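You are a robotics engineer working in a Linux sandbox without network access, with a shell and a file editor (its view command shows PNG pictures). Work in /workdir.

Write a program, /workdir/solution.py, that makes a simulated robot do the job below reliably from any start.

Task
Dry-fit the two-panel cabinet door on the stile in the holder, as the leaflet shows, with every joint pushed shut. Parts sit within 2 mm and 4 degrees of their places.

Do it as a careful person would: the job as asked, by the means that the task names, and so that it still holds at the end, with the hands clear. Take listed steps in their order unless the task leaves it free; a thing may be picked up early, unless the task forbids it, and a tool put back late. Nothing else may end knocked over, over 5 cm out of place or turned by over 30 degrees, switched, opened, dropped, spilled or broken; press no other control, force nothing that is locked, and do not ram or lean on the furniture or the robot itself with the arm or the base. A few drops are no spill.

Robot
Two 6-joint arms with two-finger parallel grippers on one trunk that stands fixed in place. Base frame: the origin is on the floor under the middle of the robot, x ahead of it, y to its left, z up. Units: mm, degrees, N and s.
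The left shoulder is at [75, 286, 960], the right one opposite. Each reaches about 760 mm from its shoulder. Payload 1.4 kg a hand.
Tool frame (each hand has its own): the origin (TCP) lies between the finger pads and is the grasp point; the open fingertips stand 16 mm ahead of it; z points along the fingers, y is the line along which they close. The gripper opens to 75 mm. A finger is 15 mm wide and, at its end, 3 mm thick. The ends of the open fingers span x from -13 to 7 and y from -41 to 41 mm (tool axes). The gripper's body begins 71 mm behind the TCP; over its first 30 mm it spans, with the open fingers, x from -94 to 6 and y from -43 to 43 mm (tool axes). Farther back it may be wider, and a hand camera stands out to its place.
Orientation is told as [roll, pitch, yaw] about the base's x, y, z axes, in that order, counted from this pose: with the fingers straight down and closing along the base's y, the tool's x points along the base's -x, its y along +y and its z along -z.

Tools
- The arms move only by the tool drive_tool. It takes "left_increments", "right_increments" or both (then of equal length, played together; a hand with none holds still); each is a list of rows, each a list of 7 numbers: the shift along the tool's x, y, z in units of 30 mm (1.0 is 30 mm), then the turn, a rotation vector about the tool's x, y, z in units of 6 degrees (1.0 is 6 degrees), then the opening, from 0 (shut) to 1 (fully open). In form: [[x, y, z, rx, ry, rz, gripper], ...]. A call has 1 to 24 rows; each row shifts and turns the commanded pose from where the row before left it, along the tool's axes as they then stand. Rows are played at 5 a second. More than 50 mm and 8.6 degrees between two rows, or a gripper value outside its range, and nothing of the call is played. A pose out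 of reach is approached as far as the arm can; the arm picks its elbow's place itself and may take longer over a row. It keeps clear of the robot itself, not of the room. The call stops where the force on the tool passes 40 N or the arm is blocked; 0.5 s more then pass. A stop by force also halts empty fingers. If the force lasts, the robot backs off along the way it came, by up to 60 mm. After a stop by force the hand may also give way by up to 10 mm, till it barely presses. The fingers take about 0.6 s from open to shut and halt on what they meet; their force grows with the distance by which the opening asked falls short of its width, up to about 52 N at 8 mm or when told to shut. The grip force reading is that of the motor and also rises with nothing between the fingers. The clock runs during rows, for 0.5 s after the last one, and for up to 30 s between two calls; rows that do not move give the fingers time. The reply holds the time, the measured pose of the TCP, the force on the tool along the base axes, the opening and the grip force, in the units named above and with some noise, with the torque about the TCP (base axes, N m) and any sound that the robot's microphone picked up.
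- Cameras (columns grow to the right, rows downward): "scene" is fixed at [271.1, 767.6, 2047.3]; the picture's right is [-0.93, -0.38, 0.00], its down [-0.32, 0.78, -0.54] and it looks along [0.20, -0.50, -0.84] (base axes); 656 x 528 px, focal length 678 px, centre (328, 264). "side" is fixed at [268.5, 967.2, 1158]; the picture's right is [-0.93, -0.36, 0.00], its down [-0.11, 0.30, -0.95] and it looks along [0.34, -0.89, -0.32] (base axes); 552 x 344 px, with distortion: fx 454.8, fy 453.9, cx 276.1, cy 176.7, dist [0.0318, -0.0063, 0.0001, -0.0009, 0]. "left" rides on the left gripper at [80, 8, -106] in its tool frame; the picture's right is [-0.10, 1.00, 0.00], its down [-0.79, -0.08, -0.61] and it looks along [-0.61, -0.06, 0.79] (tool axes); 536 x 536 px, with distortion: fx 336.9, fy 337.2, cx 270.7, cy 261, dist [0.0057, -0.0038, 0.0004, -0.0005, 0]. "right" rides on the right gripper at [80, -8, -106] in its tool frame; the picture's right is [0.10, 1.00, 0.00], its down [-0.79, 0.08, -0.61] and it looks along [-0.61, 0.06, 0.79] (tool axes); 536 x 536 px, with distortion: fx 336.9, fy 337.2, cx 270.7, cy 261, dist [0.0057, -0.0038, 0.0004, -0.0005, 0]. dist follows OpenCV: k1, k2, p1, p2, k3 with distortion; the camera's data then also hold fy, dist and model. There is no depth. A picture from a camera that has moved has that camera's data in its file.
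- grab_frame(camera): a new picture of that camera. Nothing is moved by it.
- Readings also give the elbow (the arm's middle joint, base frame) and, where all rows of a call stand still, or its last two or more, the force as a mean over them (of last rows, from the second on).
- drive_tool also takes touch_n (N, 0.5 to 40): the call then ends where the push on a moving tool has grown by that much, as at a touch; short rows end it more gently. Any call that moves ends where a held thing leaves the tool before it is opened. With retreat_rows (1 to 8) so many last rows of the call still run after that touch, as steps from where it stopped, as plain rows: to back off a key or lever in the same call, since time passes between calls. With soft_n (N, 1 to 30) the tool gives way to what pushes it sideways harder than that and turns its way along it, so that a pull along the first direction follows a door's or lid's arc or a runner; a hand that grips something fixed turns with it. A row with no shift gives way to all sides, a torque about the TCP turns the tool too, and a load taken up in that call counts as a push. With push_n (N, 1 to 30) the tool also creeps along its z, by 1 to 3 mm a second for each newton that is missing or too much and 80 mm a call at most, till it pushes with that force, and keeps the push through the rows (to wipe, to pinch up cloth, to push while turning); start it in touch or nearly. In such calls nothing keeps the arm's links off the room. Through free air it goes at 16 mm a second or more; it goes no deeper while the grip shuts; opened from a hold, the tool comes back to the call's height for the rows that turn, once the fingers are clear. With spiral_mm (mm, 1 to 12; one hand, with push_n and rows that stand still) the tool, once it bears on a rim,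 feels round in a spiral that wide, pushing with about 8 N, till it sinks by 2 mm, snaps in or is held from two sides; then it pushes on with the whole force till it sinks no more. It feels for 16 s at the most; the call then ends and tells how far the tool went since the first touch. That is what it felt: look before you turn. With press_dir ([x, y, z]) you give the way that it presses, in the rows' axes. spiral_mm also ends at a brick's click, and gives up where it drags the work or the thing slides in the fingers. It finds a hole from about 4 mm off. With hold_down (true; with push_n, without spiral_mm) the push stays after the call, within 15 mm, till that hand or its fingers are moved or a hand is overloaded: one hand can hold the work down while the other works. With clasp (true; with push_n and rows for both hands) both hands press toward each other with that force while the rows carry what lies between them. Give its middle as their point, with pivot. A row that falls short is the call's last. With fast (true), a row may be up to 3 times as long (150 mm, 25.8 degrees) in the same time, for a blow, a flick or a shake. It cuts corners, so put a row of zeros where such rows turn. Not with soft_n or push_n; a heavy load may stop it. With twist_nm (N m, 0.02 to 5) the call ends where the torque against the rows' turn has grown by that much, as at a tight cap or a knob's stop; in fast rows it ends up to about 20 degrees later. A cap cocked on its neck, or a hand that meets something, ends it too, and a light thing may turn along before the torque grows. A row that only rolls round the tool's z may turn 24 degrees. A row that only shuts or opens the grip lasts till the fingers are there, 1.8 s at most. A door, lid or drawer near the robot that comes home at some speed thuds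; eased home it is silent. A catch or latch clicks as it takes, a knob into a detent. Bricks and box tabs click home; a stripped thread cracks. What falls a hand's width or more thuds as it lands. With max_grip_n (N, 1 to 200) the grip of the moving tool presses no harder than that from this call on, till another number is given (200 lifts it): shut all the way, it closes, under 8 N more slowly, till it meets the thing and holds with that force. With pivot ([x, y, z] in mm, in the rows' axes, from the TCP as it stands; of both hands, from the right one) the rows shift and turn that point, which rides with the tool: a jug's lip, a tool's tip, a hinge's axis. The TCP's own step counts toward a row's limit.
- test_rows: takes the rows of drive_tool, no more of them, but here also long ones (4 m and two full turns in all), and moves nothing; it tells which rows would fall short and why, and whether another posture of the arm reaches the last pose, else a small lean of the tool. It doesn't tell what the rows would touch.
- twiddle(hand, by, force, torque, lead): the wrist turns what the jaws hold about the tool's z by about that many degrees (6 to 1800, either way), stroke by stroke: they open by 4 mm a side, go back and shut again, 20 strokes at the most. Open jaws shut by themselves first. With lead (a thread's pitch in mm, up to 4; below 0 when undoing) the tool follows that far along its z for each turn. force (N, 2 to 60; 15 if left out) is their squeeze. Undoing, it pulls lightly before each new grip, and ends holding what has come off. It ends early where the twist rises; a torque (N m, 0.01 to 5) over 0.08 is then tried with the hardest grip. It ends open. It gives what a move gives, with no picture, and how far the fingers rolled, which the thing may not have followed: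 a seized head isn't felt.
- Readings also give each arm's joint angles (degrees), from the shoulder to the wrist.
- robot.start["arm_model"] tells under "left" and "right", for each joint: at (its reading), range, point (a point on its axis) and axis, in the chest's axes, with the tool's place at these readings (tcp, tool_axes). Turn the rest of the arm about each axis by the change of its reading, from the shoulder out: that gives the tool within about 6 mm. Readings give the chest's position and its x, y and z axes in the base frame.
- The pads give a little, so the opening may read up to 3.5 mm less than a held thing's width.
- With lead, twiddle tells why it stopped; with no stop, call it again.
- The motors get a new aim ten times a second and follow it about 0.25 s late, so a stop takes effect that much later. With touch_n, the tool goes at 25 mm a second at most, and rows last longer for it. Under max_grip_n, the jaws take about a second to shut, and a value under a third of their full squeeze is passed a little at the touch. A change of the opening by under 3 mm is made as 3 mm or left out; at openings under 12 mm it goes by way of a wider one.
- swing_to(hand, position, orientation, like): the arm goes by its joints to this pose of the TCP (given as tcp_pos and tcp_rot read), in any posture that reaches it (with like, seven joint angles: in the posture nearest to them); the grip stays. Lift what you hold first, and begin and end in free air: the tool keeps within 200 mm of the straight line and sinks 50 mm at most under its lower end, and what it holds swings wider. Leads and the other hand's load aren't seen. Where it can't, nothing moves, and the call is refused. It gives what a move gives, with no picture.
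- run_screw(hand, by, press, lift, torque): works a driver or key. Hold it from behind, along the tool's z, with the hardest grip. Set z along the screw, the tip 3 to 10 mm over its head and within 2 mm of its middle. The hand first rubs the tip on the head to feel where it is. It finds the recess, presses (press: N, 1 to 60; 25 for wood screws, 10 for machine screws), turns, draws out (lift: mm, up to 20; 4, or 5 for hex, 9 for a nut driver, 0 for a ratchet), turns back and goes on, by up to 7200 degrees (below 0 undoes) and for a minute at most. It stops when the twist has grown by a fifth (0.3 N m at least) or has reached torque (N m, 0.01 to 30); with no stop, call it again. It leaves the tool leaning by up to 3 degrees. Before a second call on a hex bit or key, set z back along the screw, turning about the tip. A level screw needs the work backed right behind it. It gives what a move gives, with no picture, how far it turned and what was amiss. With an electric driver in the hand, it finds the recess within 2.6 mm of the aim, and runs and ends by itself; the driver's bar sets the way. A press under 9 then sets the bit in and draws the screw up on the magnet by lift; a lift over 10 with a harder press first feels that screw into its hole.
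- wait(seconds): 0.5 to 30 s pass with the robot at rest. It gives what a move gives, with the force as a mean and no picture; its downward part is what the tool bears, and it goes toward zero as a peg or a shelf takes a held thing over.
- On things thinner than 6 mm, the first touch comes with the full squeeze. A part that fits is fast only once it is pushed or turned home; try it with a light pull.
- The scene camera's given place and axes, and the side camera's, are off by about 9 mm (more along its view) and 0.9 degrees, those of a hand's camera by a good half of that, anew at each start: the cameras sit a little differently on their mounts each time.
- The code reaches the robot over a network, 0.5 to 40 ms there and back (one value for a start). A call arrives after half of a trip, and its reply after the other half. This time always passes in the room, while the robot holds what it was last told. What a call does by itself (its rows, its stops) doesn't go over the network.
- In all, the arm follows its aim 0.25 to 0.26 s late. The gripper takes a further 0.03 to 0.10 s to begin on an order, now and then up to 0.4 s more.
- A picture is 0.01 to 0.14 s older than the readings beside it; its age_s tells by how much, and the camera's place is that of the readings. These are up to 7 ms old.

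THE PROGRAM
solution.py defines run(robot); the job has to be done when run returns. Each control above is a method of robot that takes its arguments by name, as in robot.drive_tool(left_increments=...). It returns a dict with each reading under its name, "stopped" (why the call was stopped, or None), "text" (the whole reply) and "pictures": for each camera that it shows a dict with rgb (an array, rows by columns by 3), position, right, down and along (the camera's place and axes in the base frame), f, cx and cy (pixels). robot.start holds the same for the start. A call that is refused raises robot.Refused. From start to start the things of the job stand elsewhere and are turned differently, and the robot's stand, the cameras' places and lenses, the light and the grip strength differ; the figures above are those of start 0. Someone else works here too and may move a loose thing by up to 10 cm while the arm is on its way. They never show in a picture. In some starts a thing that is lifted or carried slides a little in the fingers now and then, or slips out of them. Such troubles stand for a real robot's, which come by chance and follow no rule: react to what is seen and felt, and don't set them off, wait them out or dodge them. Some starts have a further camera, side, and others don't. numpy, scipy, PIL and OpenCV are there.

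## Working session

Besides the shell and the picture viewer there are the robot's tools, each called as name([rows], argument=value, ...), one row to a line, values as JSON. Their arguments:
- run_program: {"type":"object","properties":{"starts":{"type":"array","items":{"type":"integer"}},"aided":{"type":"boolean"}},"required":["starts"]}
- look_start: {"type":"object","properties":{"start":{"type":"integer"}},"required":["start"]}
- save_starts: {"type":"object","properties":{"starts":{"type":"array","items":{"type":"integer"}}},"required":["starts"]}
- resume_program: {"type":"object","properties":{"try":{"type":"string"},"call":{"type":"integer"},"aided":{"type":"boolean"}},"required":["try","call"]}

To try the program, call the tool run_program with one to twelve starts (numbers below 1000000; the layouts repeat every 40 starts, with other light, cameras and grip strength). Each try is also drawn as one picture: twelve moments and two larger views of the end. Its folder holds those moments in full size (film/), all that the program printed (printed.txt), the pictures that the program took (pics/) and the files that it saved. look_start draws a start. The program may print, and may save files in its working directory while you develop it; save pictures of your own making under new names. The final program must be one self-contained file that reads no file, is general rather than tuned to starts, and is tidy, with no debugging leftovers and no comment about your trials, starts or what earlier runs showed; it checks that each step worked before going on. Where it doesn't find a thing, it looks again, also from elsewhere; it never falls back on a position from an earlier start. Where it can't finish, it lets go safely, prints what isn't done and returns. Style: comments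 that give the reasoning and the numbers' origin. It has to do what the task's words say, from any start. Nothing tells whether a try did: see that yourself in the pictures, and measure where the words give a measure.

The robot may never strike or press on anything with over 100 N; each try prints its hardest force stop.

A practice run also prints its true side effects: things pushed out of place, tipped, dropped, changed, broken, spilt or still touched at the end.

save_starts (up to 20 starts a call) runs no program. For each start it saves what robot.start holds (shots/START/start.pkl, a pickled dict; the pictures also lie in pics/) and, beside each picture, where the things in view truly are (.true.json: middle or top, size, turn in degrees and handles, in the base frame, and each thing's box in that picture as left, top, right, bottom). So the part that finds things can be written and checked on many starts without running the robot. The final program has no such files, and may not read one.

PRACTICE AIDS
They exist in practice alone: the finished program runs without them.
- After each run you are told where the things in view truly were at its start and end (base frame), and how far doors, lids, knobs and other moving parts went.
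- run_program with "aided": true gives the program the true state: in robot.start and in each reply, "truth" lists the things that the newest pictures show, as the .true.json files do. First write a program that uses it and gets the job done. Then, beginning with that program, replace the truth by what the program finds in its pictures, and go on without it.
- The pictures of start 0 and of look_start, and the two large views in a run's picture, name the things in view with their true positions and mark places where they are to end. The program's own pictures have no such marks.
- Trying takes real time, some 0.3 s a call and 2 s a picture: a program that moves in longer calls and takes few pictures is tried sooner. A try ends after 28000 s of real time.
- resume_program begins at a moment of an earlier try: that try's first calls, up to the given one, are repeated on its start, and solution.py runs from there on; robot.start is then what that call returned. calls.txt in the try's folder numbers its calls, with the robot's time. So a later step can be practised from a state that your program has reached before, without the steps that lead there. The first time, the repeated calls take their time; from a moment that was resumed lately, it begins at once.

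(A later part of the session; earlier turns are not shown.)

```bash
cd /workdir; cat src/i_*.py src/l_*.py; cat dev/hook.py; cat trc ev mo
```

```text
# ---------------------------------------------------------------------------
# Taking a part, and passing it from hand to hand
# ---------------------------------------------------------------------------

def clamp(arm, part, width):
    """Shuts the jaws and, if they close on the part, notes how it must now lie between them."""
    before = part.T
    arm.jaws(0)
    if not -4.5 < arm.width - width < 2.5:
        raise Setback(f"the jaws did not close on the {part.name}")
    arm.other.held, part.carrier, part.examined, part.jammed = None, None, False, False
    arm.held, arm.grasp, arm.gripped, arm.failures = part, squared(inv(before) @ arm.tool()), width, 0


def glance(cell, arm):
    """The hand's own camera mostly tells well enough how a part lies in its jaws."""
    fit = cell.look([arm], [cell.in_jaws(arm)], 20)
    arm.held.examined = fit.support([arm.held])[0] > GOOD


def check_grip(cell, arm):
    """The other hand looks at a held part from the side, as it may have slid far in the jaws."""
    part, results = arm.held, []
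    with contextlib.suppress(NoWay):
        arm.move(shift(z=40 * (cell.gaps(arm, arm.q) < 40)) @ arm.tool())
    with contextlib.suppress(NoWay):
        cell.watch(arm.other, apply(part.T, part.shape.vertices), across=arm.tool()[:3, ::2].T,
                   ranges=(260, 340, 420))
    views, grasp = [cell.view(hand) for hand in cell.arms], arm.grasp
    for x, z, angle in zip(*grid(*[(0, -30, 30)] * 3)):
        arm.grasp = tipped(grasp, grasp[:3, 1], angle) @ shift(x, 0, z)
        if (np.abs(apply(arm.grasp, PINCH)) < part.shape.half + 10).all():
            fit = Fit(views, [part], cell.bodies, [cell.in_jaws(arm, 12, 12)]
                      + [in_space(view, 1.5, 0.4) for view in views], 45)
            results.append((fit.evidence([part]), inv(part.T) @ arm.tool()))
            good = fit.support()[0] > GOOD + 0.1
            fit.place(0 * fit.x)
            if good:
                break
    arm.grasp = max(results, key=lambda result: result[0], default=(0, grasp))[1]
    say('check grip', np.array([e for e, _ in results]), log6(inv(grasp) @ arm.grasp))
    part.examined = cell.look(cell.arms, [cell.in_jaws(arm)], 12, views).found
    if not part.examined:
        arm.grasp = grasp
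        arm.carry()


def close_in(cell, arm, goal, approach, freedoms, least=0.38):
    """Brings the fingers to a goal in two stages, each after a look; trays show only faintly."""
    for stop, mm, reach in ((approach - 21, 8, 30), (0, 2, 10)):
        cell.locate([arm], freedoms(mm), reach, least)
        off = log6(inv(goal()) @ arm.tool())[:3]
        if norm(off[:2]) > 3:
            arm.move(goal() @ shift(z=off[2]))
        arm.settle(goal() @ shift(z=-stop))


def take(cell, plan, part):
    arm, grasp = plan.arm, plan.grasp

    def goal():
        return pick_pose(arm, part, grasp.T, plan.lean)

    cell.park(arm.other)
    arm.jaws(pick_opening(grasp.width, plan.lean))
    cell.travel(arm, goal() @ shift(z=-grasp.approach))
    cell.group(part)[0].examined = False        # until the close look has borne it out
    close_in(cell, arm, goal, grasp.approach, lambda mm: cell.loose(part, mm))
    cell.group(part)[0].examined = True
    lifted = shift(z=part.kind.lift) @ goal()
    clamp(arm, part, grasp.width)
    say('clamped', arm.width, log6(inv(grasp.T) @ arm.grasp))
    arm.move(lifted)
    glance(cell, arm)


def hand_over(cell, plan, part):
    giver, taker, taken = plan.arm, plan.arm.other, plan.taken
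    if ball_gap(giver.balls(giver.solve(plan.meeting @ giver.grasp)[0]), ARM_RADII,
                taker.balls(), ARM_RADII) < 60:
        cell.park(taker)
    cell.travel(giver, plan.meeting @ giver.grasp)
    taker.jaws(pick_opening(taken.width, 0) - 4)
    cell.travel(taker, part.T @ taken.T @ shift(z=-taken.approach))
    close_in(cell, taker, lambda: part.T @ taken.T, taken.approach,
             lambda mm: [in_space(part, mm, mm / 2)], 0.56)
    clamp(taker, part, taken.width)
    draw_back(giver, part)
    glance(cell, taker)


def put_down(cell, arm):
    """Lays the held part on a free spot of the bench, as flat as the grasp allows."""
    part, count = arm.held, 3000
    R = (rz(cell.rng.uniform(0, 360, count)) @ rx(15 * cell.rng.integers(24, size=count))
         @ ry(90 * cell.rng.integers(4, size=count)))
    places = cell.holder.T[:3, 3] + cell.rng.uniform((-190, -500, 0), (100, 500, 0), (count, 3))
    places[:, 2] = TABLE + np.abs(R[:, 2]) @ part.shape.half
    T = pose(R, places)
    q, leeway = arm.solve(np.array([T, shift(z=30) @ T]) @ arm.grasp)
    i = np.flatnonzero(leeway.min(0) > 5)
    room = body_gap(apply(T[i], part.kind.balls), part.kind.radii, cell.obstacles(part), bench=False)
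    gap = body_gap(arm.balls(q[0, i], arm.width + 14), ARM_RADII, cell.obstacles(part))
    cost = places[i, 2] / 5 - room / 20 + cramp(np.minimum(gap, room - 8), leeway.min(0)[i])
    if not np.isfinite(cost).any():
        raise Setback(f"there is no room to put the {part.name} down")
    goal = T[i[cost.argmin()]] @ arm.grasp
    cell.park(arm.other)
    cell.travel(arm, shift(z=30) @ goal)
    arm.move(shift(z=-2) @ goal, speed=4)
    let_go(arm)


def draw_back(arm, part):
    arm.jaws(arm.width + 15)
    arm.move(arm.tool() @ shift(z=-part.kind.way_out(arm.grasp) - 3))


def let_go(arm):
    part, arm.held = arm.held, None
    part.examined = False
    arm.relax()
    draw_back(arm, part)


# ---------------------------------------------------------------------------
# Sliding the stand round where no hand gets in line with its panels, and back again
# ---------------------------------------------------------------------------

GRIP_RADIUS = 75.0      # of the stand's friction on the bench: 50 if spread evenly, 90 at the corners
IN_PLACE = 0.85         # of the 50 mm and 30 degrees that the stand may end out of place
# Grips on a panel's upright edges, deep enough to hold when they come at a slant.
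HANDLES = np.array([flip @ T for flip in HALF_TURNS[:2] for T, _, _ in
                    grips(1, [(42, 0, z) for z in (0, 30, 58)], fan(-X, 1, (-6, -20, -35)), 3)])


class Stroke:
    """A push with the shut fingertips along `way` at a spot on the stand's side, in the stand's frame.

    The stand turns about a fixed pivot through the poses `path`, and the hand turns with it.
    """

    TIPS = np.array([0, 0, 14.0])

    def __init__(self, spot, way, length):
        self.spot, self.way, self.length, lever = spot, way, length, np.cross(spot, way)[2]
        pivot, angle = np.cross(Z, way) * GRIP_RADIUS ** 2 / lever, length * lever / (GRIP_RADIUS ** 2 + lever ** 2)
        self.path = about(pivot, rz(np.linspace(0, angle / DEG, 5)))

    def short_of(self, hand):
        return shift(*-22 * self.way) @ hand

    def choose_hand(self, cell, stand):
        """The cost of this push, with the arm and the hand's pose that are best for it."""
        group = cell.group(stand)
        others, places = cell.obstacles(*group), stand.T @ self.path
        heading, dip, roll = grid(np.arctan2(self.way[1], self.way[0]) / DEG + np.arange(-45, 46, 15),
                                  (25, 35, 45, 60, 75), range(-90, 91, 45))
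        R = rz(heading) @ ry(dip - 90) @ DOWN @ rz(roll)
        hands = pose(R, self.spot - R @ self.TIPS)
        start = stand.T @ self.short_of(hands)
        pushing = np.array([*(places[::2, None] @ hands), places[-1] @ hands @ shift(z=-40)])
        costs = [strain(arm, np.array([start @ shift(z=-40), start]), 0, others + group)
                 + strain(arm, pushing, 0, others) for arm in cell.arms]
        arm, hand = np.unravel_index(np.argmin(costs), np.shape(costs))
        return np.min(costs) if slides_freely(places, others) else np.inf, cell.arms[arm], hands[hand]

    def play(self, cell, stand, arm, hand):
        cell.park(arm.other)
        cell.shut(arm)
        cell.travel(arm, stand.T @ self.short_of(hand) @ shift(z=-40))
        stand.examined = False
        close_in(cell, arm, lambda: stand.T @ self.short_of(hand), 40, lambda mm: cell.loose(stand, mm))
        places = stand.T @ self.path
        # It takes about 1 N to slide the empty stand.
        arm.through(list(arm.solve(places @ hand)[0]), 6, point=self.TIPS, force=places[2, :3, :3] @ self.way)
        slide_to(cell, stand, places[-1])
        say('stroke', self.length, log6(stand.T), log6(inv(stand.T @ hand) @ arm.tool()))
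        arm.move(shift(*-8 * stand.T[:3, :3] @ self.way) @ arm.tool() @ shift(z=-35))


STROKES = [Stroke(STAND.half * (side * EYE[axis] + end * EYE[1 - axis]) + 4 * Z, rz(slant) @ EYE[axis] * -side,
                  length) for axis, side, end, slant, length in itertools.product(
                      (0, 1), (-1, 1), (-0.8, -0.5, -0.2, 0.2, 0.5, 0.8), (-15, 0, 15), (15, 25, 38, 52, 70))]


def displacement(home, T):
    way = log6(inv(home) @ T)
    return np.maximum(norm(way[..., :2]) / 50, np.abs((way[..., 5] + 90) % 180 - 90) / 30)


def stand_room(places, others):
    rim = np.column_stack(grid(np.linspace(-65, 65, 6), np.linspace(-40, 40, 4), [0]))
    return body_gap(apply(places, rim), np.full(len(rim), 12), others, bench=False)


def slides_freely(places, others):
    room = stand_room(places, others)
    return room.min() >= min(room[0], 6)


def slide_to(cell, stand, T):
    """Notes that the stand has slid to about T; it has to be looked at again."""
    level = pose(rz(np.arctan2(T[1, 0], T[0, 0]) / DEG), (*T[:2, 3], stand.T[2, 3]))
    motion, stand.examined = level @ inv(stand.T), False
    for body in cell.group(stand):
        body.T = motion @ body.T


def plan_drag(cell, stand, home):
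    """An arm, a panel and a handle on it, the slant at which that is reached, and the stand's new place."""
    group = cell.group(stand)
    others, slants = cell.obstacles(*group), np.arange(-60, 61, 7.5)
    x, y, angle = cell.rng.normal((-18, 0, 0), (26, 20, 30), (1500, 3)).T
    places = shift(x, y) @ home @ pose(rz(angle))
    places = places[stand_room(places, others) > 8]
    handles = np.array([inv(stand.T) @ upward(panel.T) @ HANDLES for panel in group[1:]])
    held = {arm: strain(arm, places[None, :, None, None] @ handles, 26, others) for arm in cell.arms}
    # A place is good if all panels are easy to take there, and it is near the old one, or else one
    # push away from the robot brings the stand back.
    pushed = displacement(home, places[:, None] @ np.array([stroke.path[-1] for stroke in STROKES]))
    pushed[places[:, 0, :3] @ np.array([stroke.way for stroke in STROKES]).T < 0.6] = np.inf
    out = displacement(home, places)
    worth = np.minimum(*held.values()).min(2).sum(1) + np.where(
        out < IN_PLACE - 0.05, 0.2 * out, 0.3 + 0.1 * out + np.maximum(pushed.min(1) - 0.5, 0))
    options = []
    for arm in cell.arms:
        first = tipped(stand.T @ handles, Z, slants[:, None, None, None])
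        costs = (strain(arm, np.array([first, first @ shift(z=-42)]), 48, cell.obstacles())
                 + (slants[:, None, None] / 90) ** 2 + HANDLES[:, 2, 3] / 600)      # high up, it tips
        for s, p, h in np.argwhere(np.isfinite(costs)):
            way = log6(inv(first[s, p, h]) @ places @ handles[p, h])
            total = costs[s, p, h] + worth + held[arm][:, p, h] / 2 + norm(way * (1, 1, 1, 2, 2, 2)) / 800
            options += [(total[n], arm, p, h, slants[s], first[s, p, h], way[n]) for n in cheapest(total, 6)]
    for cost, arm, p, h, slant, first, way in sorted(options, key=lambda option: option[0])[:300]:
        path = first @ exp6(np.linspace(0, way, 5))
        swept = np.vstack([tipped(stand.T @ handles[p, h], Z, np.linspace(0, slant, 4)[:, None]), path])
        if slides_freely(swept @ inv(handles[p, h]), others) and np.isfinite(strain(arm, path[:, None], 6, others)):
            say('drag %.2f' % cost, arm.name, p, log6(HANDLES[h]), slant, log6(inv(home) @ path[-1] @ inv(handles[p, h])))
            return arm, group[1 + p], HANDLES[h], slant, path[-1] @ inv(handles[p, h])
    raise NoWay("the stand cannot be slid round")


def bring_round(cell, stand):
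    """Pinches a panel's edge at a slant, which turns the stand into line, and drags it by that."""
    arm, panel, handle, slant, place = plan_drag(cell, stand, cell.displaced.setdefault(stand, stand.T))

    def goal():
        return tipped(upward(panel.T) @ handle, Z, slant)

    cell.park(arm.other)
    arm.jaws(48)
    cell.travel(arm, goal() @ shift(z=-42))
    stand.examined = False
    close_in(cell, arm, goal, 42, lambda mm: cell.loose(panel, mm))
    grip = inv(stand.T) @ upward(panel.T) @ handle
    for opening in (30, 22, 14, 0):
        arm.jaws(opening)
        say('pinch', arm.width, arm.force)
    if abs(arm.width - 5) > 3:
        raise Setback("the jaws did not close on the panel")
    try:
        way = (place @ grip - arm.tool())[:3, 3] * (1, 1, 0)
        arm.move(place @ grip, speed=6, force=way / max(norm(way), 15) * 2)     # 2 N slide it
        arm.relax()
    finally:
        slide_to(cell, stand, arm.tool() @ inv(grip))
    say('dragged', log6(inv(place) @ stand.T), arm.force)
    arm.jaws(26)
    arm.move(arm.tool() @ shift(z=-42))


def push_toward(cell, stand, home):
    """Plays the stroke that leaves the stand nearest to its place."""
    best, choice = np.inf, None
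    for stroke in STROKES:
        left = displacement(home, stand.T @ stroke.path[-1]) + stroke.length / 300
        if left < min(best, displacement(home, stand.T)):
            cost, arm, hand = stroke.choose_hand(cell, stand)
            if left + cost / 2 < best:
                best, choice = left + cost / 2, (stroke, arm, hand)
    if not choice:
        raise NoWay("no hand reaches where the stand has to be pushed")
    stroke, arm, hand = choice
    say('poke', '%.2f' % best, arm.name, stroke.length, stroke.way, stroke.spot, log6(hand))
    stroke.play(cell, stand, arm, hand)


def put_back(cell):
    for stand, home in cell.displaced.items():
        for _ in range(5):
            survey(cell)
            if stand not in cell.bodies:
                raise Setback("the stand is not found")
            say('put back', '%.2f' % displacement(home, stand.T), log6(inv(home) @ stand.T))
            if displacement(home, stand.T) < IN_PLACE:
                break
            push_toward(cell, stand, home)
        else:
            raise Setback("the stand does not go back to its place")


# ---------------------------------------------------------------------------
# The job
# ---------------------------------------------------------------------------

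ATTEMPTS = 10                           # at one seat


def take_stock(cell):
    """What was taken for the holder counts as that only once a hand's camera has seen it."""
    if not (cell.left.sightings or cell.right.sightings):
        cell.missing = kit()
        find_holder(cell)
    survey(cell)


def choose(cell, seat):
    """The loose part that is to go into the seat."""
    parts = [body for body in cell.bodies if body.shape is seat.kind.shape and body not in cell.door]
    if not parts:
        raise Setback(f"there is nothing to make the {seat.name} of")
    if seat.kind is STILE_KIND:
        # A stile on or behind the holder must go first: later it could not be got at.
        return max(parts, key=lambda part: apply(part.T, STILE.vertices)[:, 0].max()
                   - 3 * body_gap(apply(part.T, STILE_KIND.balls), STILE_KIND.radii, [cell.holder],
                                  bench=False))
    # The hand's camera trails below it, so the parts nearest to the robot are in its way.
    started = [part for part in parts if seat.flip(part) is not None]
    return min(started or parts, key=lambda part: min(pick_cost(cell, part), 9) + part.T[0, 3] / 200)


def fill(cell, seat):
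    """Goes on from whatever state the work is in, until the seat holds its part."""
    for count in range(8):
        part = cell.left.held or cell.right.held
        if not part:
            survey(cell)
            part = choose(cell, seat)
            if (flip := seat.flip(part)) is not None:
                return cell.seat(seat, part, flip)
        elif not part.examined:
            check_grip(cell, cell.hand_with(part))
        if part.shape is PANEL and part.carrier and pick_cost(cell, part) > 0.3 + 0.2 * count:
            with contextlib.suppress(NoWay):
                bring_round(cell, part.carrier)
                continue
        plan = Plan(cell, part, seat)
        if np.isinf(plan.cost):
            if cell.hand_with(part):
                put_down(cell, cell.hand_with(part))
            raise Setback(f"no grasp gets the {part.name} into its seat")
        say('plan %.1f' % plan.cost, plan.arm.name, log6(plan.grasp.T), plan.lean, plan.way and (plan.way.lean, plan.way.hold))
        if not cell.hand_with(part):
            take(cell, plan, part)
        elif plan.way:
            return fit_part(cell, plan, part)
        else:
            hand_over(cell, plan, part)
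    raise Setback(f"the {part.name} keeps changing hands")


def regain(cell):
    """After a setback: notes what has slipped out, and gets the hands clear of what they are at."""
    for arm in cell.arms:
        arm.failures += 1
        if arm.slipped():
            cell.lose(arm.held)
            arm.held = None
        elif arm.held:
            arm.held.examined = False
    for arm in sorted(cell.arms, key=lambda arm: bool(arm.held)):
        with contextlib.suppress(Setback):
            arm.relax()
            if cell.gaps(arm, arm.q) < 8 and (arm.held or arm.width > 2):
                arm.jaws(0 if arm.held else max(arm.opening, arm.width + 12))
            for _ in range(4):
                if cell.gaps(arm, arm.q) < 8:
                    arm.move(shift(z=25) @ arm.tool() if arm.held else arm.tool() @ shift(z=-25))
    for arm in cell.arms:
        with contextlib.suppress(Setback):
            if not arm.held:
                cell.park(arm)


def persist(cell, step, attempts=ATTEMPTS):
    for cell.setbacks in range(attempts):
        try:
            return step()
        except Setback as setback:
            print(f"setback: {setback}")
            say('SETBACK', setback)
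            regain(cell)
            if cell.setbacks == attempts - 1:
                raise


def complete(cell, seat):
    say('=====', seat.name)
    if seat in cell.open_seats():
        fill(cell, seat)
    # What stays just a little proud is pushed home by the parts above.
    if drive_home(cell, seat) > 4 and not seat.joints:
        cell.door.remove(seat.part)
        seat.part.jammed = True
        raise Setback(f"the {seat.name} is jammed")


def finish(cell):
    """If the upper stile is at its height over the lower one, all joints between them are shut."""
    top = cell.seats[-1]
    complete(cell, top)
    if inspect(cell, top).max() > 1.5 * SHUT:
        raise Setback("the joints do not shut")


def run(robot):
    cell = Cell(robot)
    try:
        for arm in cell.arms:
            arm.anchor()
        persist(cell, functools.partial(take_stock, cell), 4)
        for seat in cell.seats:
            persist(cell, functools.partial(complete, cell, seat))
        persist(cell, functools.partial(finish, cell))
        print("The door is together.")
    except Setback:
        print("not done:", ", ".join(seat.name for seat in cell.open_seats()) or "the last joints")
    for arm in cell.arms:
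        with contextlib.suppress(Setback):
            if arm.held:
                persist(cell, functools.partial(put_down, cell, arm), 3)
    try:
        persist(cell, functools.partial(put_back, cell), 4)
    except Setback:
        print("not done: the panels' stand is not back in its place")
    for arm in cell.arms:
        with contextlib.suppress(Setback):
            cell.park(arm)
"""development logging: overlays of every look, trace of every call"""
from sim import *
import core
LOG=open('trace.txt','w'); N=[0,0]
def say(*a): print(f'[{N[1]}]',*a,file=LOG,flush=True)
core.say=say
_look=Cell.look
def look(self,arms,freedoms=(),reach=12,views=None,least=SOFT,widths=(1,)):
    t=time.time(); before={b:b.T for b in self.bodies}
    fit=_look(self,arms,freedoms,reach,views,least,widths); N[0]+=1; freedoms=fit.freedoms[:len(freedoms)]
    ims=[]; at=0
    for v in fit.views:
        im=cv2.resize(v.rgb[:,:,::-1],None,fx=3,fy=3,interpolation=cv2.INTER_CUBIC); c=[]
        for e in fit.edges:
            if e.view is not v: continue
            for u,m,w in zip(e.uv,fit.matched[at:],e.weight): cv2.circle(im,(int((u[0]+.5)*3),int((u[1]+.5)*3)),1,(0,255,0) if m>.45*w else (0,0,255),-1)
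            at+=len(e.uv)
            if freedoms and e.body is freedoms[0].members[0] and len(e.uv): c=e.uv
        ims.append(cv2.resize(im,None,fx=1/3,fy=1/3,interpolation=cv2.INTER_AREA))
        x,y=np.clip((np.mean(c,0) if len(c) else v.centre)*3-268,0,np.array(im.shape[1::-1])-536).astype(int); ims.append(im[y:y+536,x:x+536])
    mosaic(ims,2,f'L{N[0]:03d}.jpg')
    say(f'look L{N[0]:03d}',[a.name for a in arms],fit.found,'sup %.2f/%d'%fit.support(),*['| %s %.2f/%d'%(f.members[0].name,*fit.support(f.members))+' '+str(f.spread@f.x) for f in freedoms],'cam %.1f/%.1f'%tuple(np.max([norm((f.spread@f.x).reshape(2,3)) for f in fit.freedoms[len(freedoms):]],0)),'%.1fs'%(time.time()-t))
    return fit
Cell.look=look
class Spy:
    def __init__(s,robot): s.r=robot; s.start=robot.start; s.Refused=robot.Refused; s.truth=None; s.last={}; s.seen={}
    def __getattr__(s,n):
        def f(**k):
            r=getattr(s.r,n)(**k); N[1]+=1
            if n=='grab_frame' and k['camera'] in ('scene','side'):
                if k['camera'] not in s.last: pickle.dump(r['pictures'][k['camera']],open(k['camera']+'.pkl','wb'))
                s.last.update(r['pictures'])
            if r.get('truth'):
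                s.truth=r['truth']
                for t in s.truth:
                    if t['name'] in ('tenon block','panel stand'):
                        p=np.r_[t['centre'],t['yaw']]; o=s.seen.setdefault(t['name'],p)
                        if norm(p-o)>2.5: say('MOVED',t['name'],p-o); s.seen[t['name']]=p
            extra=[l for l in r['text'].split('\n') if l and not l.startswith(('clock','left_','right_','chest','left joints','right joints','stops so far'))] if n!='grab_frame' else ''
            if extra: say(n,extra)
            return r
        return f
def true(cell,name):
    return [(t['centre'],t['yaw'],t['tilt']) for t in cell.robot.truth or [] if name in t['name']]
def show(views,bodies,scene):
    N[0]+=1; mosaic([draw(v,bodies,scene,2,col=(0,0,255)) for v in views],1,f'L{N[0]:03d}.jpg'); say(f'show L{N[0]:03d}')
core.show=show
_survey=core.survey
def survey(cell):
    try: _survey(cell)
    finally:
        if cell.robot.last.get('scene') and cell.scene is not None:
            v=View(cell.robot.last['scene']); v.T=cell.scene; show([v],cell.bodies,cell.bodies)
core.survey=survey
_drive=core.drive_home
def drive_home(cell,seat):
    r=_drive(cell,seat)
    say('true',r,[t for t in true(cell,seat.part.name) if norm(np.array(t[0])-seat.T[:3,3])<45])
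    return r
core.drive_home=drive_home
_complete=core.complete
def complete(cell,seat):
    dump(cell,f'state{N[1]:04d}.pkl'); _complete(cell,seat)
core.complete=complete
_regain=core.regain
def regain(cell):
    dump(cell,f'setback{N[1]:04d}.pkl'); _regain(cell)
core.regain=regain
core.true=true
def resume(robot,path,prepare=None,only=99):
    import traceback
    robot=Spy(robot); cell=undump(path,robot)
    for a in cell.arms: a.read(robot.start); a.anchor()
    try:
        todo=cell.open_seats()[:only]
        if prepare: prepare(cell)
        for seat in todo: persist(cell,functools.partial(complete,cell,seat))
        if only==99: persist(cell,functools.partial(finish,cell))
    except Exception: say(traceback.format_exc()[-1500:]); print('EXC')
    print('calls',N[1])
def go(robot):
    import traceback
    core.print=lambda *a: (say('PRINT',*a), print(*a) if 'setback' not in a[0] else 0)
    t=time.time()
    try: core.run(Spy(robot))
    except Exception: say(traceback.format_exc()[-1500:]); print('EXC')
    print('calls',N[1],'%.0fs'%(time.time()-t))
LAG=open('lag.txt','w')
def log_lag(arm,q,travel): print(arm.name,N[1],'miss',np.round(q-arm.q,2).tolist(),'lag',np.round(arm.aim-arm.q,2).tolist(),'mm %.1f'%norm((arm.tool(q)-arm.tool())[:3,3]),file=LAG,flush=True)
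core.log_lag=log_lag
def log_lag(arm,q,travel,kind='move'):
    load=arm.lead(q, Z * arm.held.kind.weight, inv(arm.grasp)[:3, 3]) if arm.held else np.zeros(6)
    print(json.dumps([arm.name,N[1],kind]+[np.round(v,3).tolist() for v in (q,travel,arm.aim,arm.q,load)]),file=LAG,flush=True)
core.log_lag=log_lag
def stand_test(robot):
    import traceback, types
    robot=Spy(robot); cell=Cell(robot)
    core.print=lambda *a: say('PRINT',*a)
    def one():
        for count in range(4):
            if not (cell.left.held or cell.right.held):
                survey(cell)
                part=min([b for b in cell.bodies if b.shape is PANEL and b.carrier],key=lambda p:min(pick_cost(cell,p),9)+p.T[0,3]/200)
                say('pick cost',pick_cost(cell,part),true(cell,'stand'))
                if pick_cost(cell,part)>.3+.2*count:
                    dump(cell,f'state{N[1]:04d}.pkl'); bring_round(cell,part.carrier); continue
                o=min([(*pick_options(cell,a,part),a) for a in cell.arms],key=lambda o:o[0].min()); i=o[0].argmin()
                take(cell,types.SimpleNamespace(arm=o[2],grasp=part.kind.grasps[i],lean=0),part)
            return put_down(cell,cell.left if cell.left.held else cell.right)
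    try:
        for arm in cell.arms: arm.anchor()
        persist(cell,functools.partial(find_holder,cell),3); cell.missing+=kit()
        for k in range(2): say('===== panel',k); persist(cell,one,3)
        say('===== back'); dump(cell,f'state{N[1]:04d}.pkl'); persist(cell,functools.partial(put_back,cell),3)
        say('end',true(cell,'stand'))
    except Exception: say(traceback.format_exc()[-1500:]); print('EXC')
    print('calls',N[1])
#!/bin/bash
# tr [start] : newest trace
d=$(ls -d /workdir/runs/*start$1 | tail -1); cat $d/trace.txt | sed 's/  */ /g; s/\[ /[/g; s/ \]/]/g' | cut -c1-${W:-240}
#!/bin/bash
# ev START : the events of the newest run
W=${W:-170} ./trc $1 | grep -v 'look L.*True\|show L\|PRINT setback\|] line \|] ev \|] find \|] examine \|clamped'
#!/usr/bin/env python3
# mo START n1 n2 ... [-s scale] : mosaic of look pictures of the newest run
import sys,glob,cv2,numpy as np
a=sys.argv[1:]; s=None
if '-s' in a: s=float(a[-1]); a=a[:-2]
d=sorted(glob.glob(f'/workdir/runs/*start{a[0]}'))[-1] if '_' not in a[0] else '/workdir/runs/'+a[0]
ims=[cv2.imread(f'{d}/L{int(n):03d}.jpg') for n in a[1:]]
s=s or (1 if len(ims)==1 else .65)
ims=[cv2.resize(i,None,fx=s,fy=s,interpolation=cv2.INTER_AREA) for i in ims]
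h=max(i.shape[0] for i in ims); w=max(i.shape[1] for i in ims)
ims=[np.pad(i,((0,h-i.shape[0]),(0,w-i.shape[1]),(0,0))) for i in ims]; n=min(2,len(ims))
while len(ims)%n: ims.append(0*ims[0])
cv2.imwrite('/workdir/dev/m.png',np.vstack([np.hstack(ims[i:i+n]) for i in range(0,len(ims),n)]))
```

```bash
cd /workdir; cat src/j_*.py
```

```text
# ---------------------------------------------------------------------------
# Putting a part into its seat, and pushing it home
# ---------------------------------------------------------------------------

SHUT = 0.9                              # a joint with a smaller gap (mm) is taken as shut
NEARLY = 1.4                            # the last pushes on the upper stile shut such a gap below
FORCES = (18, 27, 35, 41)               # push fits take up to about 25 N; the robot stops at 40
FLANK = np.array([5.4, 0, 2])           # on the straight side of the shut fingers
# What the pictures cannot resolve is searched for, a little way along and across the door.
SEARCH = ((0, 0), (0, 0), (0, 1.5), (0, -1.5), (1.5, 0), (-1.5, 0))


def look_at_joint(cell, freedom):
    """Both hand cameras look, so that neither has to judge a distance along its line of sight."""
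    standing = cell.door and cell.door[0] not in freedom.members
    return cell.locate(cell.arms, [freedom] + (cell.rocking() if standing else []), 16, 0.42)


def lower_edge(arm, way):
    """The two ends of the held part's lower edge, in the tool's frame."""
    half, up = way.seat.kind.shape.half, np.sign(way.seat.T[2, 2])
    return apply(inv(way.flip @ arm.grasp), [(s * half[0], 0, -half[2] * up) for s in (-1, 1)])


def line_up(cell, arm, way, offset):
    """Brings the part's lower edge to just above where it goes in."""
    seat = way.seat
    beyond = seat.kind.shape.half[1] * 0.65 if seat.wedge else 0
    for height in (7, 4, 4, 4, 4):
        views = look_at_joint(cell, cell.in_jaws(arm))
        if height == 7 and seat.kind.lopsided and groove_contrast(cell, views, arm.held) < -0.06:
            arm.grasp = TWIST @ arm.grasp
            arm.carry()
            raise Setback(f"the {arm.held.name} has its groove on the other side")
        goal = shift(*offset) @ way.tool(arm.grasp, seat.entry + height, way.tilt, beyond)
        ends = lower_edge(arm, way)
        off = apply(arm.tool(), ends) - apply(goal, ends)
        say('line', height, off.ravel())
        if height == 4 and norm(off[:, :2]).max() < 1.0 and np.abs(off[:, 2]).max() < 3:
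            return
        arm.settle(goal, 0.8, points=ends)


def entered(cell, arm, seat, depth, within=8):
    """Looks whether the held part is so deep in its seat at both ends; beside it, it is 13 mm off."""
    look_at_joint(cell, cell.in_jaws(arm))
    misses = seat.misses(arm.held.T)
    say('entered', misses.ravel(), arm.force, np.array([cell.lean(r) for r in seat.rails]))
    return misses[:, 2].max() < seat.entry - depth and np.abs(misses[:, :2]).max() < within


def plug_in(cell, arm, way, offset):
    """Lowers a part onto its tapered tenons; tells whether it went past their tips."""
    seat, part = way.seat, arm.held
    arm.move(shift(*offset) @ way.tool(arm.grasp, seat.entry - 3, 0), speed=3)
    say('down', seat.misses(part.T).ravel(), arm.force)
    if seat.misses(part.T)[:, 2].max() > seat.entry - 3.5:
        arm.shove(4, 6, sway=sway(seat))
    return entered(cell, arm, seat, 2)


def slide_in(cell, arm, way, offset):
    """Lowers a panel past its bevel into both grooves, and then on as far as the hand can go."""
    seat = way.seat
    arm.move(shift(*offset) @ way.tool(arm.grasp, seat.entry - 7.5, way.lean), speed=3)
    if seat.misses(arm.held.T)[:, 2].max() > seat.entry - 5:
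        arm.shove(3, 1.5, lower_edge(arm, way).mean(0), sway=sway(seat))
    if not entered(cell, arm, seat, 4 - way.lean / 15, 5):
        return False
    stages = np.split(np.linspace(seat.entry - 14, way.hold, 10), [2, 4])
    for heights in stages if way.hold < seat.entry - 14 else ():
        arm.through([arm.solve(way.tool(arm.grasp, height, 0))[0] for height in heights], 8)
        say('slid', seat.misses(arm.held.T).ravel(), arm.force)
        height = seat.misses(arm.held.T)[:, 2].max()
        if height > heights[-1] + 8:    # the hand cants it; let go, it goes on by itself
            way.hold = min(height, seat.entry - 7.5)
            arm.move(way.tool(arm.grasp, way.hold, 0), speed=3)
            return entered(cell, arm, seat, 4, 5)
    return True


def release_panel(cell, arm, way):
    """Lets a panel slide home. One that leans in the mouth of its grooves is first stood up.

    For that the jaws open to a loose fork: it need not be in line with the panel, so it gets farther.
    """
    part, upright = arm.held, way.tool(arm.grasp, way.hold, -1)
    angles, tip = np.arange(0, 41, 5), apply(upright, 16 * Z)
    forks = 11 + (part.kind.way_out(arm.grasp) - 10) * np.tan(angles * DEG)
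    goals = shift(forks / 2 - 3) @ tipped(upright, unit(np.cross(upright[:3, 2], X)), angles[:, None], tip)
    best = np.argmax(np.minimum(arm.solve(goals)[1], 10))
    arm.relax()
    arm.held = None
    if way.hold > way.seat.entry - 20:
        arm.jaws(forks[best])
        part.T = way.seat.T @ shift(z=way.hold) @ way.flip
        arm.move(goals[best], speed=3)
        say('stood up', angles[best], forks[best], log6(inv(goals[best]) @ arm.tool()))
    arm.jaws(50)


def wedge_in(cell, arm, way, offset):
    """Sets the tilted stile's foot into the holder, draws it against the near blocks and rights it.

    The arm is too soft to press by overshooting, so it is told the forces: down, and toward itself.
    """
    seat, foot = way.seat, lower_edge(arm, way).mean(0)

    def go(stages, down, back):
        path, _ = arm.solve(np.array([shift(*offset) @ way.tool(arm.grasp, seat.entry - depth, tilt, beyond)
                                      for depth, tilt, beyond in stages]))
        arm.through(list(path), 8, force=-down * Z - back * X, point=foot)
        say('wedge', np.array(stages[-1]), seat.misses(arm.held.T).ravel(), arm.force, arm.width)

    go([(2, way.tilt, 0.65 * seat.kind.shape.half[1])], 1, 0)
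    go([(3, way.tilt, 0)], 2, 3)
    if way.tilt > way.lean:
        go([(4, tilt, 0) for tilt in np.linspace(way.tilt, way.lean, 4)], 1, 1.5)
    if way.lean:                        # let go at the mouth, it rights itself by its weight
        return entered(cell, arm, seat, 0.5, 4)
    go([(7, 0, 0), (10, 0, 0)], 0, 0)
    if not entered(cell, arm, seat, 3, 5):
        return False
    offset = 0 * offset
    go([(depth, 0, 0) for depth in np.linspace(10, seat.entry, 4)], 0, 0)
    return True


def sway(seat):
    """How much a push may swing across the door: a fraction of a newton tips the rails."""
    return 0.25 if seat.rails else 1.0


def coaxing(seat, part):
    """The sideways force that frees a loose fit: toward its lower end, and against its tilt."""
    ends, up = seat.misses(part.T)[:, 2], part.T[:3, 2] * np.sign(part.T[2, 2])
    force = seat.T[:3, 0] * np.clip((ends[0] - ends[1]) / 2, -4, 4) - X * np.clip(40 * up[0], -3, 3)
    return 0 * Z if seat.joints or seat.rails else force


def push_home(cell, arm, way):
    """Pushes a gripped part down to where it is to be let go, unless it slides in the jaws."""
    seat, part, grasp = way.seat, arm.held, arm.grasp
    for count, force in enumerate(seat.pushes):
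        gap = seat.misses(part.T)[:, 2].max() - way.hold
        if gap < SHUT + count / 2 or norm(log6(inv(grasp) @ arm.grasp)[:3]) > 3.5:
            break
        arm.shove(min(gap, 14), force, aside=coaxing(seat, part), sway=sway(seat))
        say('push', force, seat.misses(part.T).ravel(), arm.force, 'give %.1f' % arm.give(arm.q))
        look_at_joint(cell, cell.in_jaws(arm, 3))
        say('   seen', seat.misses(part.T).ravel(), log6(inv(grasp) @ arm.grasp), np.array([cell.lean(r) for r in seat.rails]))
    # A rail can swivel on its tenon; it is left square, for the panels' sake. Others are left upright.
    if seat.rails and abs(cell.lean(seat.rails[0])) > 1.5:
        arm.move(seat.upright @ inv(seat.T) @ arm.tool(), speed=3)
    askew = log6(inv(seat.T @ way.flip) @ part.T)[5] * part.T[2, 2]
    if abs(askew) > 1.2 and part.name == "rail":
        arm.move(about(part.T[:3, 3], rz(-askew)) @ arm.tool(), speed=3)
        say('square', askew, log6(inv(seat.T @ way.flip) @ part.T))


def in_seat(seat, part, mm):
    """A part in its seat can slide up and down, rock a little, and has some play."""
    half = seat.kind.shape.half
    foot = part.T @ shift(z=(10 - half[2]) * np.sign(part.T[2, 2]))
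    rock = min(1.5, mm / half[0] / DEG)
    return Freedom([part], foot, [0.5, 0.3, mm, 1.0, rock, min(1.0, 0.3 / half[0] / DEG)])


def follow_down(cell, way, part):
    """Finds a loose-fitting part that was let go: it may have slid home, part way, or not at all."""
    seat, perched = way.seat, part.T
    views = [cell.view(arm) for arm in cell.arms]
    cell.bodies.remove(part)
    cell.look(cell.arms, cell.rocking() if cell.door else (), 24, views)
    cell.bodies.append(part)
    results = []
    for height in (None, *np.arange(0, seat.misses(perched)[:, 2].max() + 4, 8)):
        part.T = perched if height is None else seat.T @ shift(z=height) @ way.flip
        fit = Fit(views, [part], cell.bodies, [in_space(part, 3, 4) if height is None
                                               else in_seat(seat, part, 3)], 12)
        results.append((fit.evidence([part]) * (0.9 if height is None else 1), part.T))
    evidence, part.T = max(results, key=lambda result: result[0])
    say('followed', np.array([e for e, _ in results]), seat.misses(part.T).ravel())
    if evidence < 0:
        cell.lose(part)
        raise Setback(f"the {part.name} is gone from its seat")


def fit_part(cell, plan, part):
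    arm, way, seat = plan.arm, plan.way, plan.way.seat
    half = seat.kind.shape.half
    mouth = seat.T[:3, 3] + Z * (seat.entry - half[2])
    cell.attend(arm, [way.tool(arm.grasp, seat.entry + 16, way.tilt), way.tool(arm.grasp, way.hold, way.lean)],
                mouth + corners((-half[0], 0, 3), (half[0], 0, 25)) @ cell.holder.T[:3, :3].T)
    insert = plug_in if seat.joints else wedge_in if seat.wedge else slide_in
    for along, across in SEARCH:
        offset = cell.holder.T[:3, :3] @ (along, across, 0)
        line_up(cell, arm, way, offset)
        above = arm.tool()
        if insert(cell, arm, way, offset):
            break
        arm.move(shift(z=above[2, 3] - arm.tool()[2, 3] + 3) @ arm.tool())
    else:
        raise Setback(f"the {part.name} does not go in")
    if not way.lean:
        with contextlib.suppress(Setback):
            push_home(cell, arm, way)
    if part.shape is PANEL:
        release_panel(cell, arm, way)
    else:
        let_go(arm)
    part.examined = True
    if not seat.joints:
        follow_down(cell, way, part)
        if seat.flip(part) is None:
            raise Setback(f"the {part.name} has not gone into its seat")
    cell.seat(seat, part, way.flip)


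def press_pose(cell, arm, seat, point, force):
    """The cheapest way to set the shut fingers on a point, and the tool's point that bears."""
    part = seat.part
    heading, pitch, roll = grid(range(-90, 91, 15), [*range(0, 76, 6), 90], range(-90, 91, 30))
    level = pitch == 90
    R = rz(heading) @ ry(-pitch) @ DOWN @ rz((roll - heading) * ~level)
    # The tips' lowest edge bears; it is set a little short, as the tips' end holds better on a
    # narrow top than their flank.
    tip = corners((-4.5, -2.5, 16), (3.5, 2.5, 16))
    low = np.exp(-(R @ tip.T)[:, 2] / 0.5)
    bearing = np.where(level[:, None], FLANK, (low / low.sum(1, keepdims=True)) @ tip)
    T = pose(R, point - (R @ bearing[..., None])[..., 0])
    q, leeway = arm.solve(np.array([shift(z=14) @ T, shift(z=-8) @ T]))
    # Closing across the door, the tips would be narrow enough to sink into a mortise.
    i = np.flatnonzero((leeway.min(0) > 8) & (np.abs(R[:, 0, 1]) < 0.75))
    gap = body_gap(arm.balls(q[1, i], 0), ARM_RADII, cell.obstacles(*cell.door))
    door = body_gap(arm.balls(q[0, i], 0), ARM_RADII, cell.door) - 10
    give = arm.give(q[1, i])
    # On a swaying, narrow edge only the level flank stays put, but it makes the arm very soft.
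    skids = bool(seat.rails) * (part.shape.half[1] < 6 or force < 5) * 3 * np.abs(R[i, 0, 2])
    cost = np.full(len(T), np.inf)
    cost[i] = (np.where(level[i], 1.2, pitch[i] / 40 + skids) + np.abs(roll[i]) / 300 + give / 10
               + np.maximum(force - LONGEST_LEAD / give, 0) / 8
               + cramp(np.minimum(gap, 2 * door), leeway.min(0)[i]))
    best = cost.argmin()
    return cost[best], T[best], bearing[best]


def lowered(seat, part, x, by):
    """Where the part is if it has gone down at x; a long one then turns about its other end."""
    if len(seat.joints) < 2 or not x:
        return shift(z=-by) @ part.T
    return part.T @ about(-x * X, ry(by / (2 * x) / DEG * np.sign(part.T[2, 2])))


def press(cell, seat, x, forces):
    """Presses on a part's top at x along it, harder and harder, until that joint has gone down.

    A door that leans is first drawn upright, by the friction of a light touch.
    """
    part = seat.part

    def spot(T=None):
        return apply(upward(part.T if T is None else T), (x, 0, part.shape.half[2]))

    def gap():
        return np.interp(x, part.shape.half[0] * np.array([-1, 1]), seat.misses(part.T)[:, 2])

    def look(mm):
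        look_at_joint(cell, in_seat(seat, part, mm))
        part.T = seat.snap(part.T)

    def right_door():
        astray = (spot() - spot(seat.upright))[0]
        if seat.rails and abs(astray) > (4 if max(forces) > 1 else 1.5):
            arm.move(shift(-astray) @ arm.tool(), speed=3, force=-2 * Z, point=bearing)
            say('righted', astray)

    options = [(*press_pose(cell, arm, seat, spot(), np.median(forces)), arm) for arm in cell.arms]
    cost, T, bearing, arm = min(options, key=lambda option: option[0])
    if np.isinf(cost):
        raise NoWay("no hand reaches where the part has to be pressed")
    start, stroke = gap(), 7 if seat.joints else 30
    cell.shut(arm)
    cell.attend(arm, [shift(z=14) @ T, T], spot() + corners((0, -25, 2), (0, 25, 20)))
    for height in (6, 3):
        look(1.5)
        T[:3, 3] = spot() - T[:3, :3] @ bearing
        arm.settle(shift(z=height) @ T, points=[bearing])
    arm.move(shift(z=-2) @ T, speed=3)
    for force in forces:
        right_door()
        before = apply(arm.tool(), bearing)[2]
        arm.shove(np.clip(gap(), 0, stroke), force, bearing, coaxing(seat, part), sway(seat))
        sunk = max(before - apply(arm.tool(), bearing)[2], 0)
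        part.T = lowered(seat, part, x, np.clip(gap(), 0, sunk))
        look(1.5 + sunk / 2)
        astray = apply(arm.tool(), bearing) - spot()
        say('press', arm.name, x, force, 'give %.1f pitch %.0f sunk %.1f' % (arm.give(arm.q), angle_between(T[:3, 2], -Z), sunk), seat.misses(part.T).ravel(), astray, np.array([cell.lean(r) for r in seat.rails]))
        if gap() < max(SHUT, start - 7 if len(seat.joints) > 1 else 0) or norm(astray[:2]) > 7:
            break
    right_door()
    arm.move(shift(z=20) @ arm.tool())


def rub_loose(cell, seat):
    """Frees a panel that hangs askew, with a corner on the ledge at the end of the stile's groove.

    Pressing would only wedge it. The fingertips bear on its face, low down, and draw it sideways.
    """
    ends = seat.misses(seat.part.T)[:, 2]
    along, across = seat.T[:3, 0] * np.sign(ends[0] - ends[1]), seat.T[:3, 1] * np.sign(seat.T[0, 1])
    spot = seat.T[:3, 3] - 36 * Z - 3 * across
    heading, dip, roll = grid(range(-30, 31, 10), (5, 15, 25, 35), range(-90, 91, 45))
    R = rz(heading) @ ry(dip - 90) @ DOWN @ rz(roll)
    hands = pose(R, spot - 16 * R[..., 2])
    costs = [strain(arm, np.array([hands @ shift(z=-45), shift(*8 * (along - across)) @ hands]), 0,
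                    cell.obstacles()) + angle_between(R[..., 2], across) / 90 for arm in cell.arms]
    if np.isinf(np.min(costs)):
        raise NoWay("no hand reaches the panel's face")
    arm, hand = np.unravel_index(np.argmin(costs), np.shape(costs))
    arm, hand = cell.arms[arm], hands[hand]
    cell.shut(arm)
    cell.attend(arm, [hand @ shift(z=-45), hand], spot + corners((-20, -50, 0), (-5, 50, 90)))
    look_at_joint(cell, in_seat(seat, seat.part, 2.5))
    arm.settle(hand @ shift(z=-6))
    for way, force in ((0, 3 * across), (10, 4 * across + 3 * along), (10, 0 * across)):
        arm.move(shift(*way * along) @ hand, speed=2, force=force, point=16 * Z)
        say('rub', arm.name, log6(inv(hand) @ arm.tool()), arm.force, true(cell, 'door panel'))
    arm.move(arm.tool() @ shift(z=-45))


def inspect(cell, seat):
    """Measures how far a part stands proud of its seat, looking from elsewhere if need be."""
    part = seat.part
    for arm in (None, *cell.arms):
        with contextlib.suppress(Setback):
            if arm:
                cell.watch(arm, apply(part.T, part.shape.vertices) + 3 * Z, fresh=[arm.q])
            look_at_joint(cell, in_seat(seat, part, 2.5))
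            say('seated', seat.name, seat.misses(part.T).ravel(), np.array([cell.lean(r) for r in seat.rails]))
            if seat.flip(part) is not None:
                gaps, part.T = seat.gaps(part.T), seat.snap(part.T)
                return gaps
    cell.lose(part)
    raise Setback(f"the {part.name} is not in its seat")


def drive_home(cell, seat):
    """Presses on a part until all its joints are shut, and leaves the door upright.

    Tells the widest gap that is left. A panel has 3 mm of room under the upper stile. That stile
    stands 150 mm above where the door leans from, so it may lean by about a degree only.
    """
    last = seat is cell.seats[-1]
    allowed = 2.5 if seat.kind is PANEL_KIND else SHUT if last else NEARLY
    for count in range(1 + 3 * max(len(seat.joints), 1)):
        gaps = inspect(cell, seat)
        if seat.kind is PANEL_KIND and np.ptp(seat.misses(seat.part.T)[:, 2]) > 4:
            rub_loose(cell, seat)
        elif gaps.max() > allowed:
            # Pressed at an end, a stile may just see-saw about a tight joint in its middle.
            joint = 1 if last and count % 2 == 0 and gaps[1] > 2 else gaps.argmax()
            press(cell, seat, (seat.joints or [0])[joint], FORCES if seat.joints else (3, 5, 8))
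        elif seat.rails and abs(np.mean([*map(cell.lean, seat.rails)])) > (1.0 if last else ASKEW):
            press(cell, seat, 0, [1])
        else:
            return gaps.max()
    return inspect(cell, seat).max()
```

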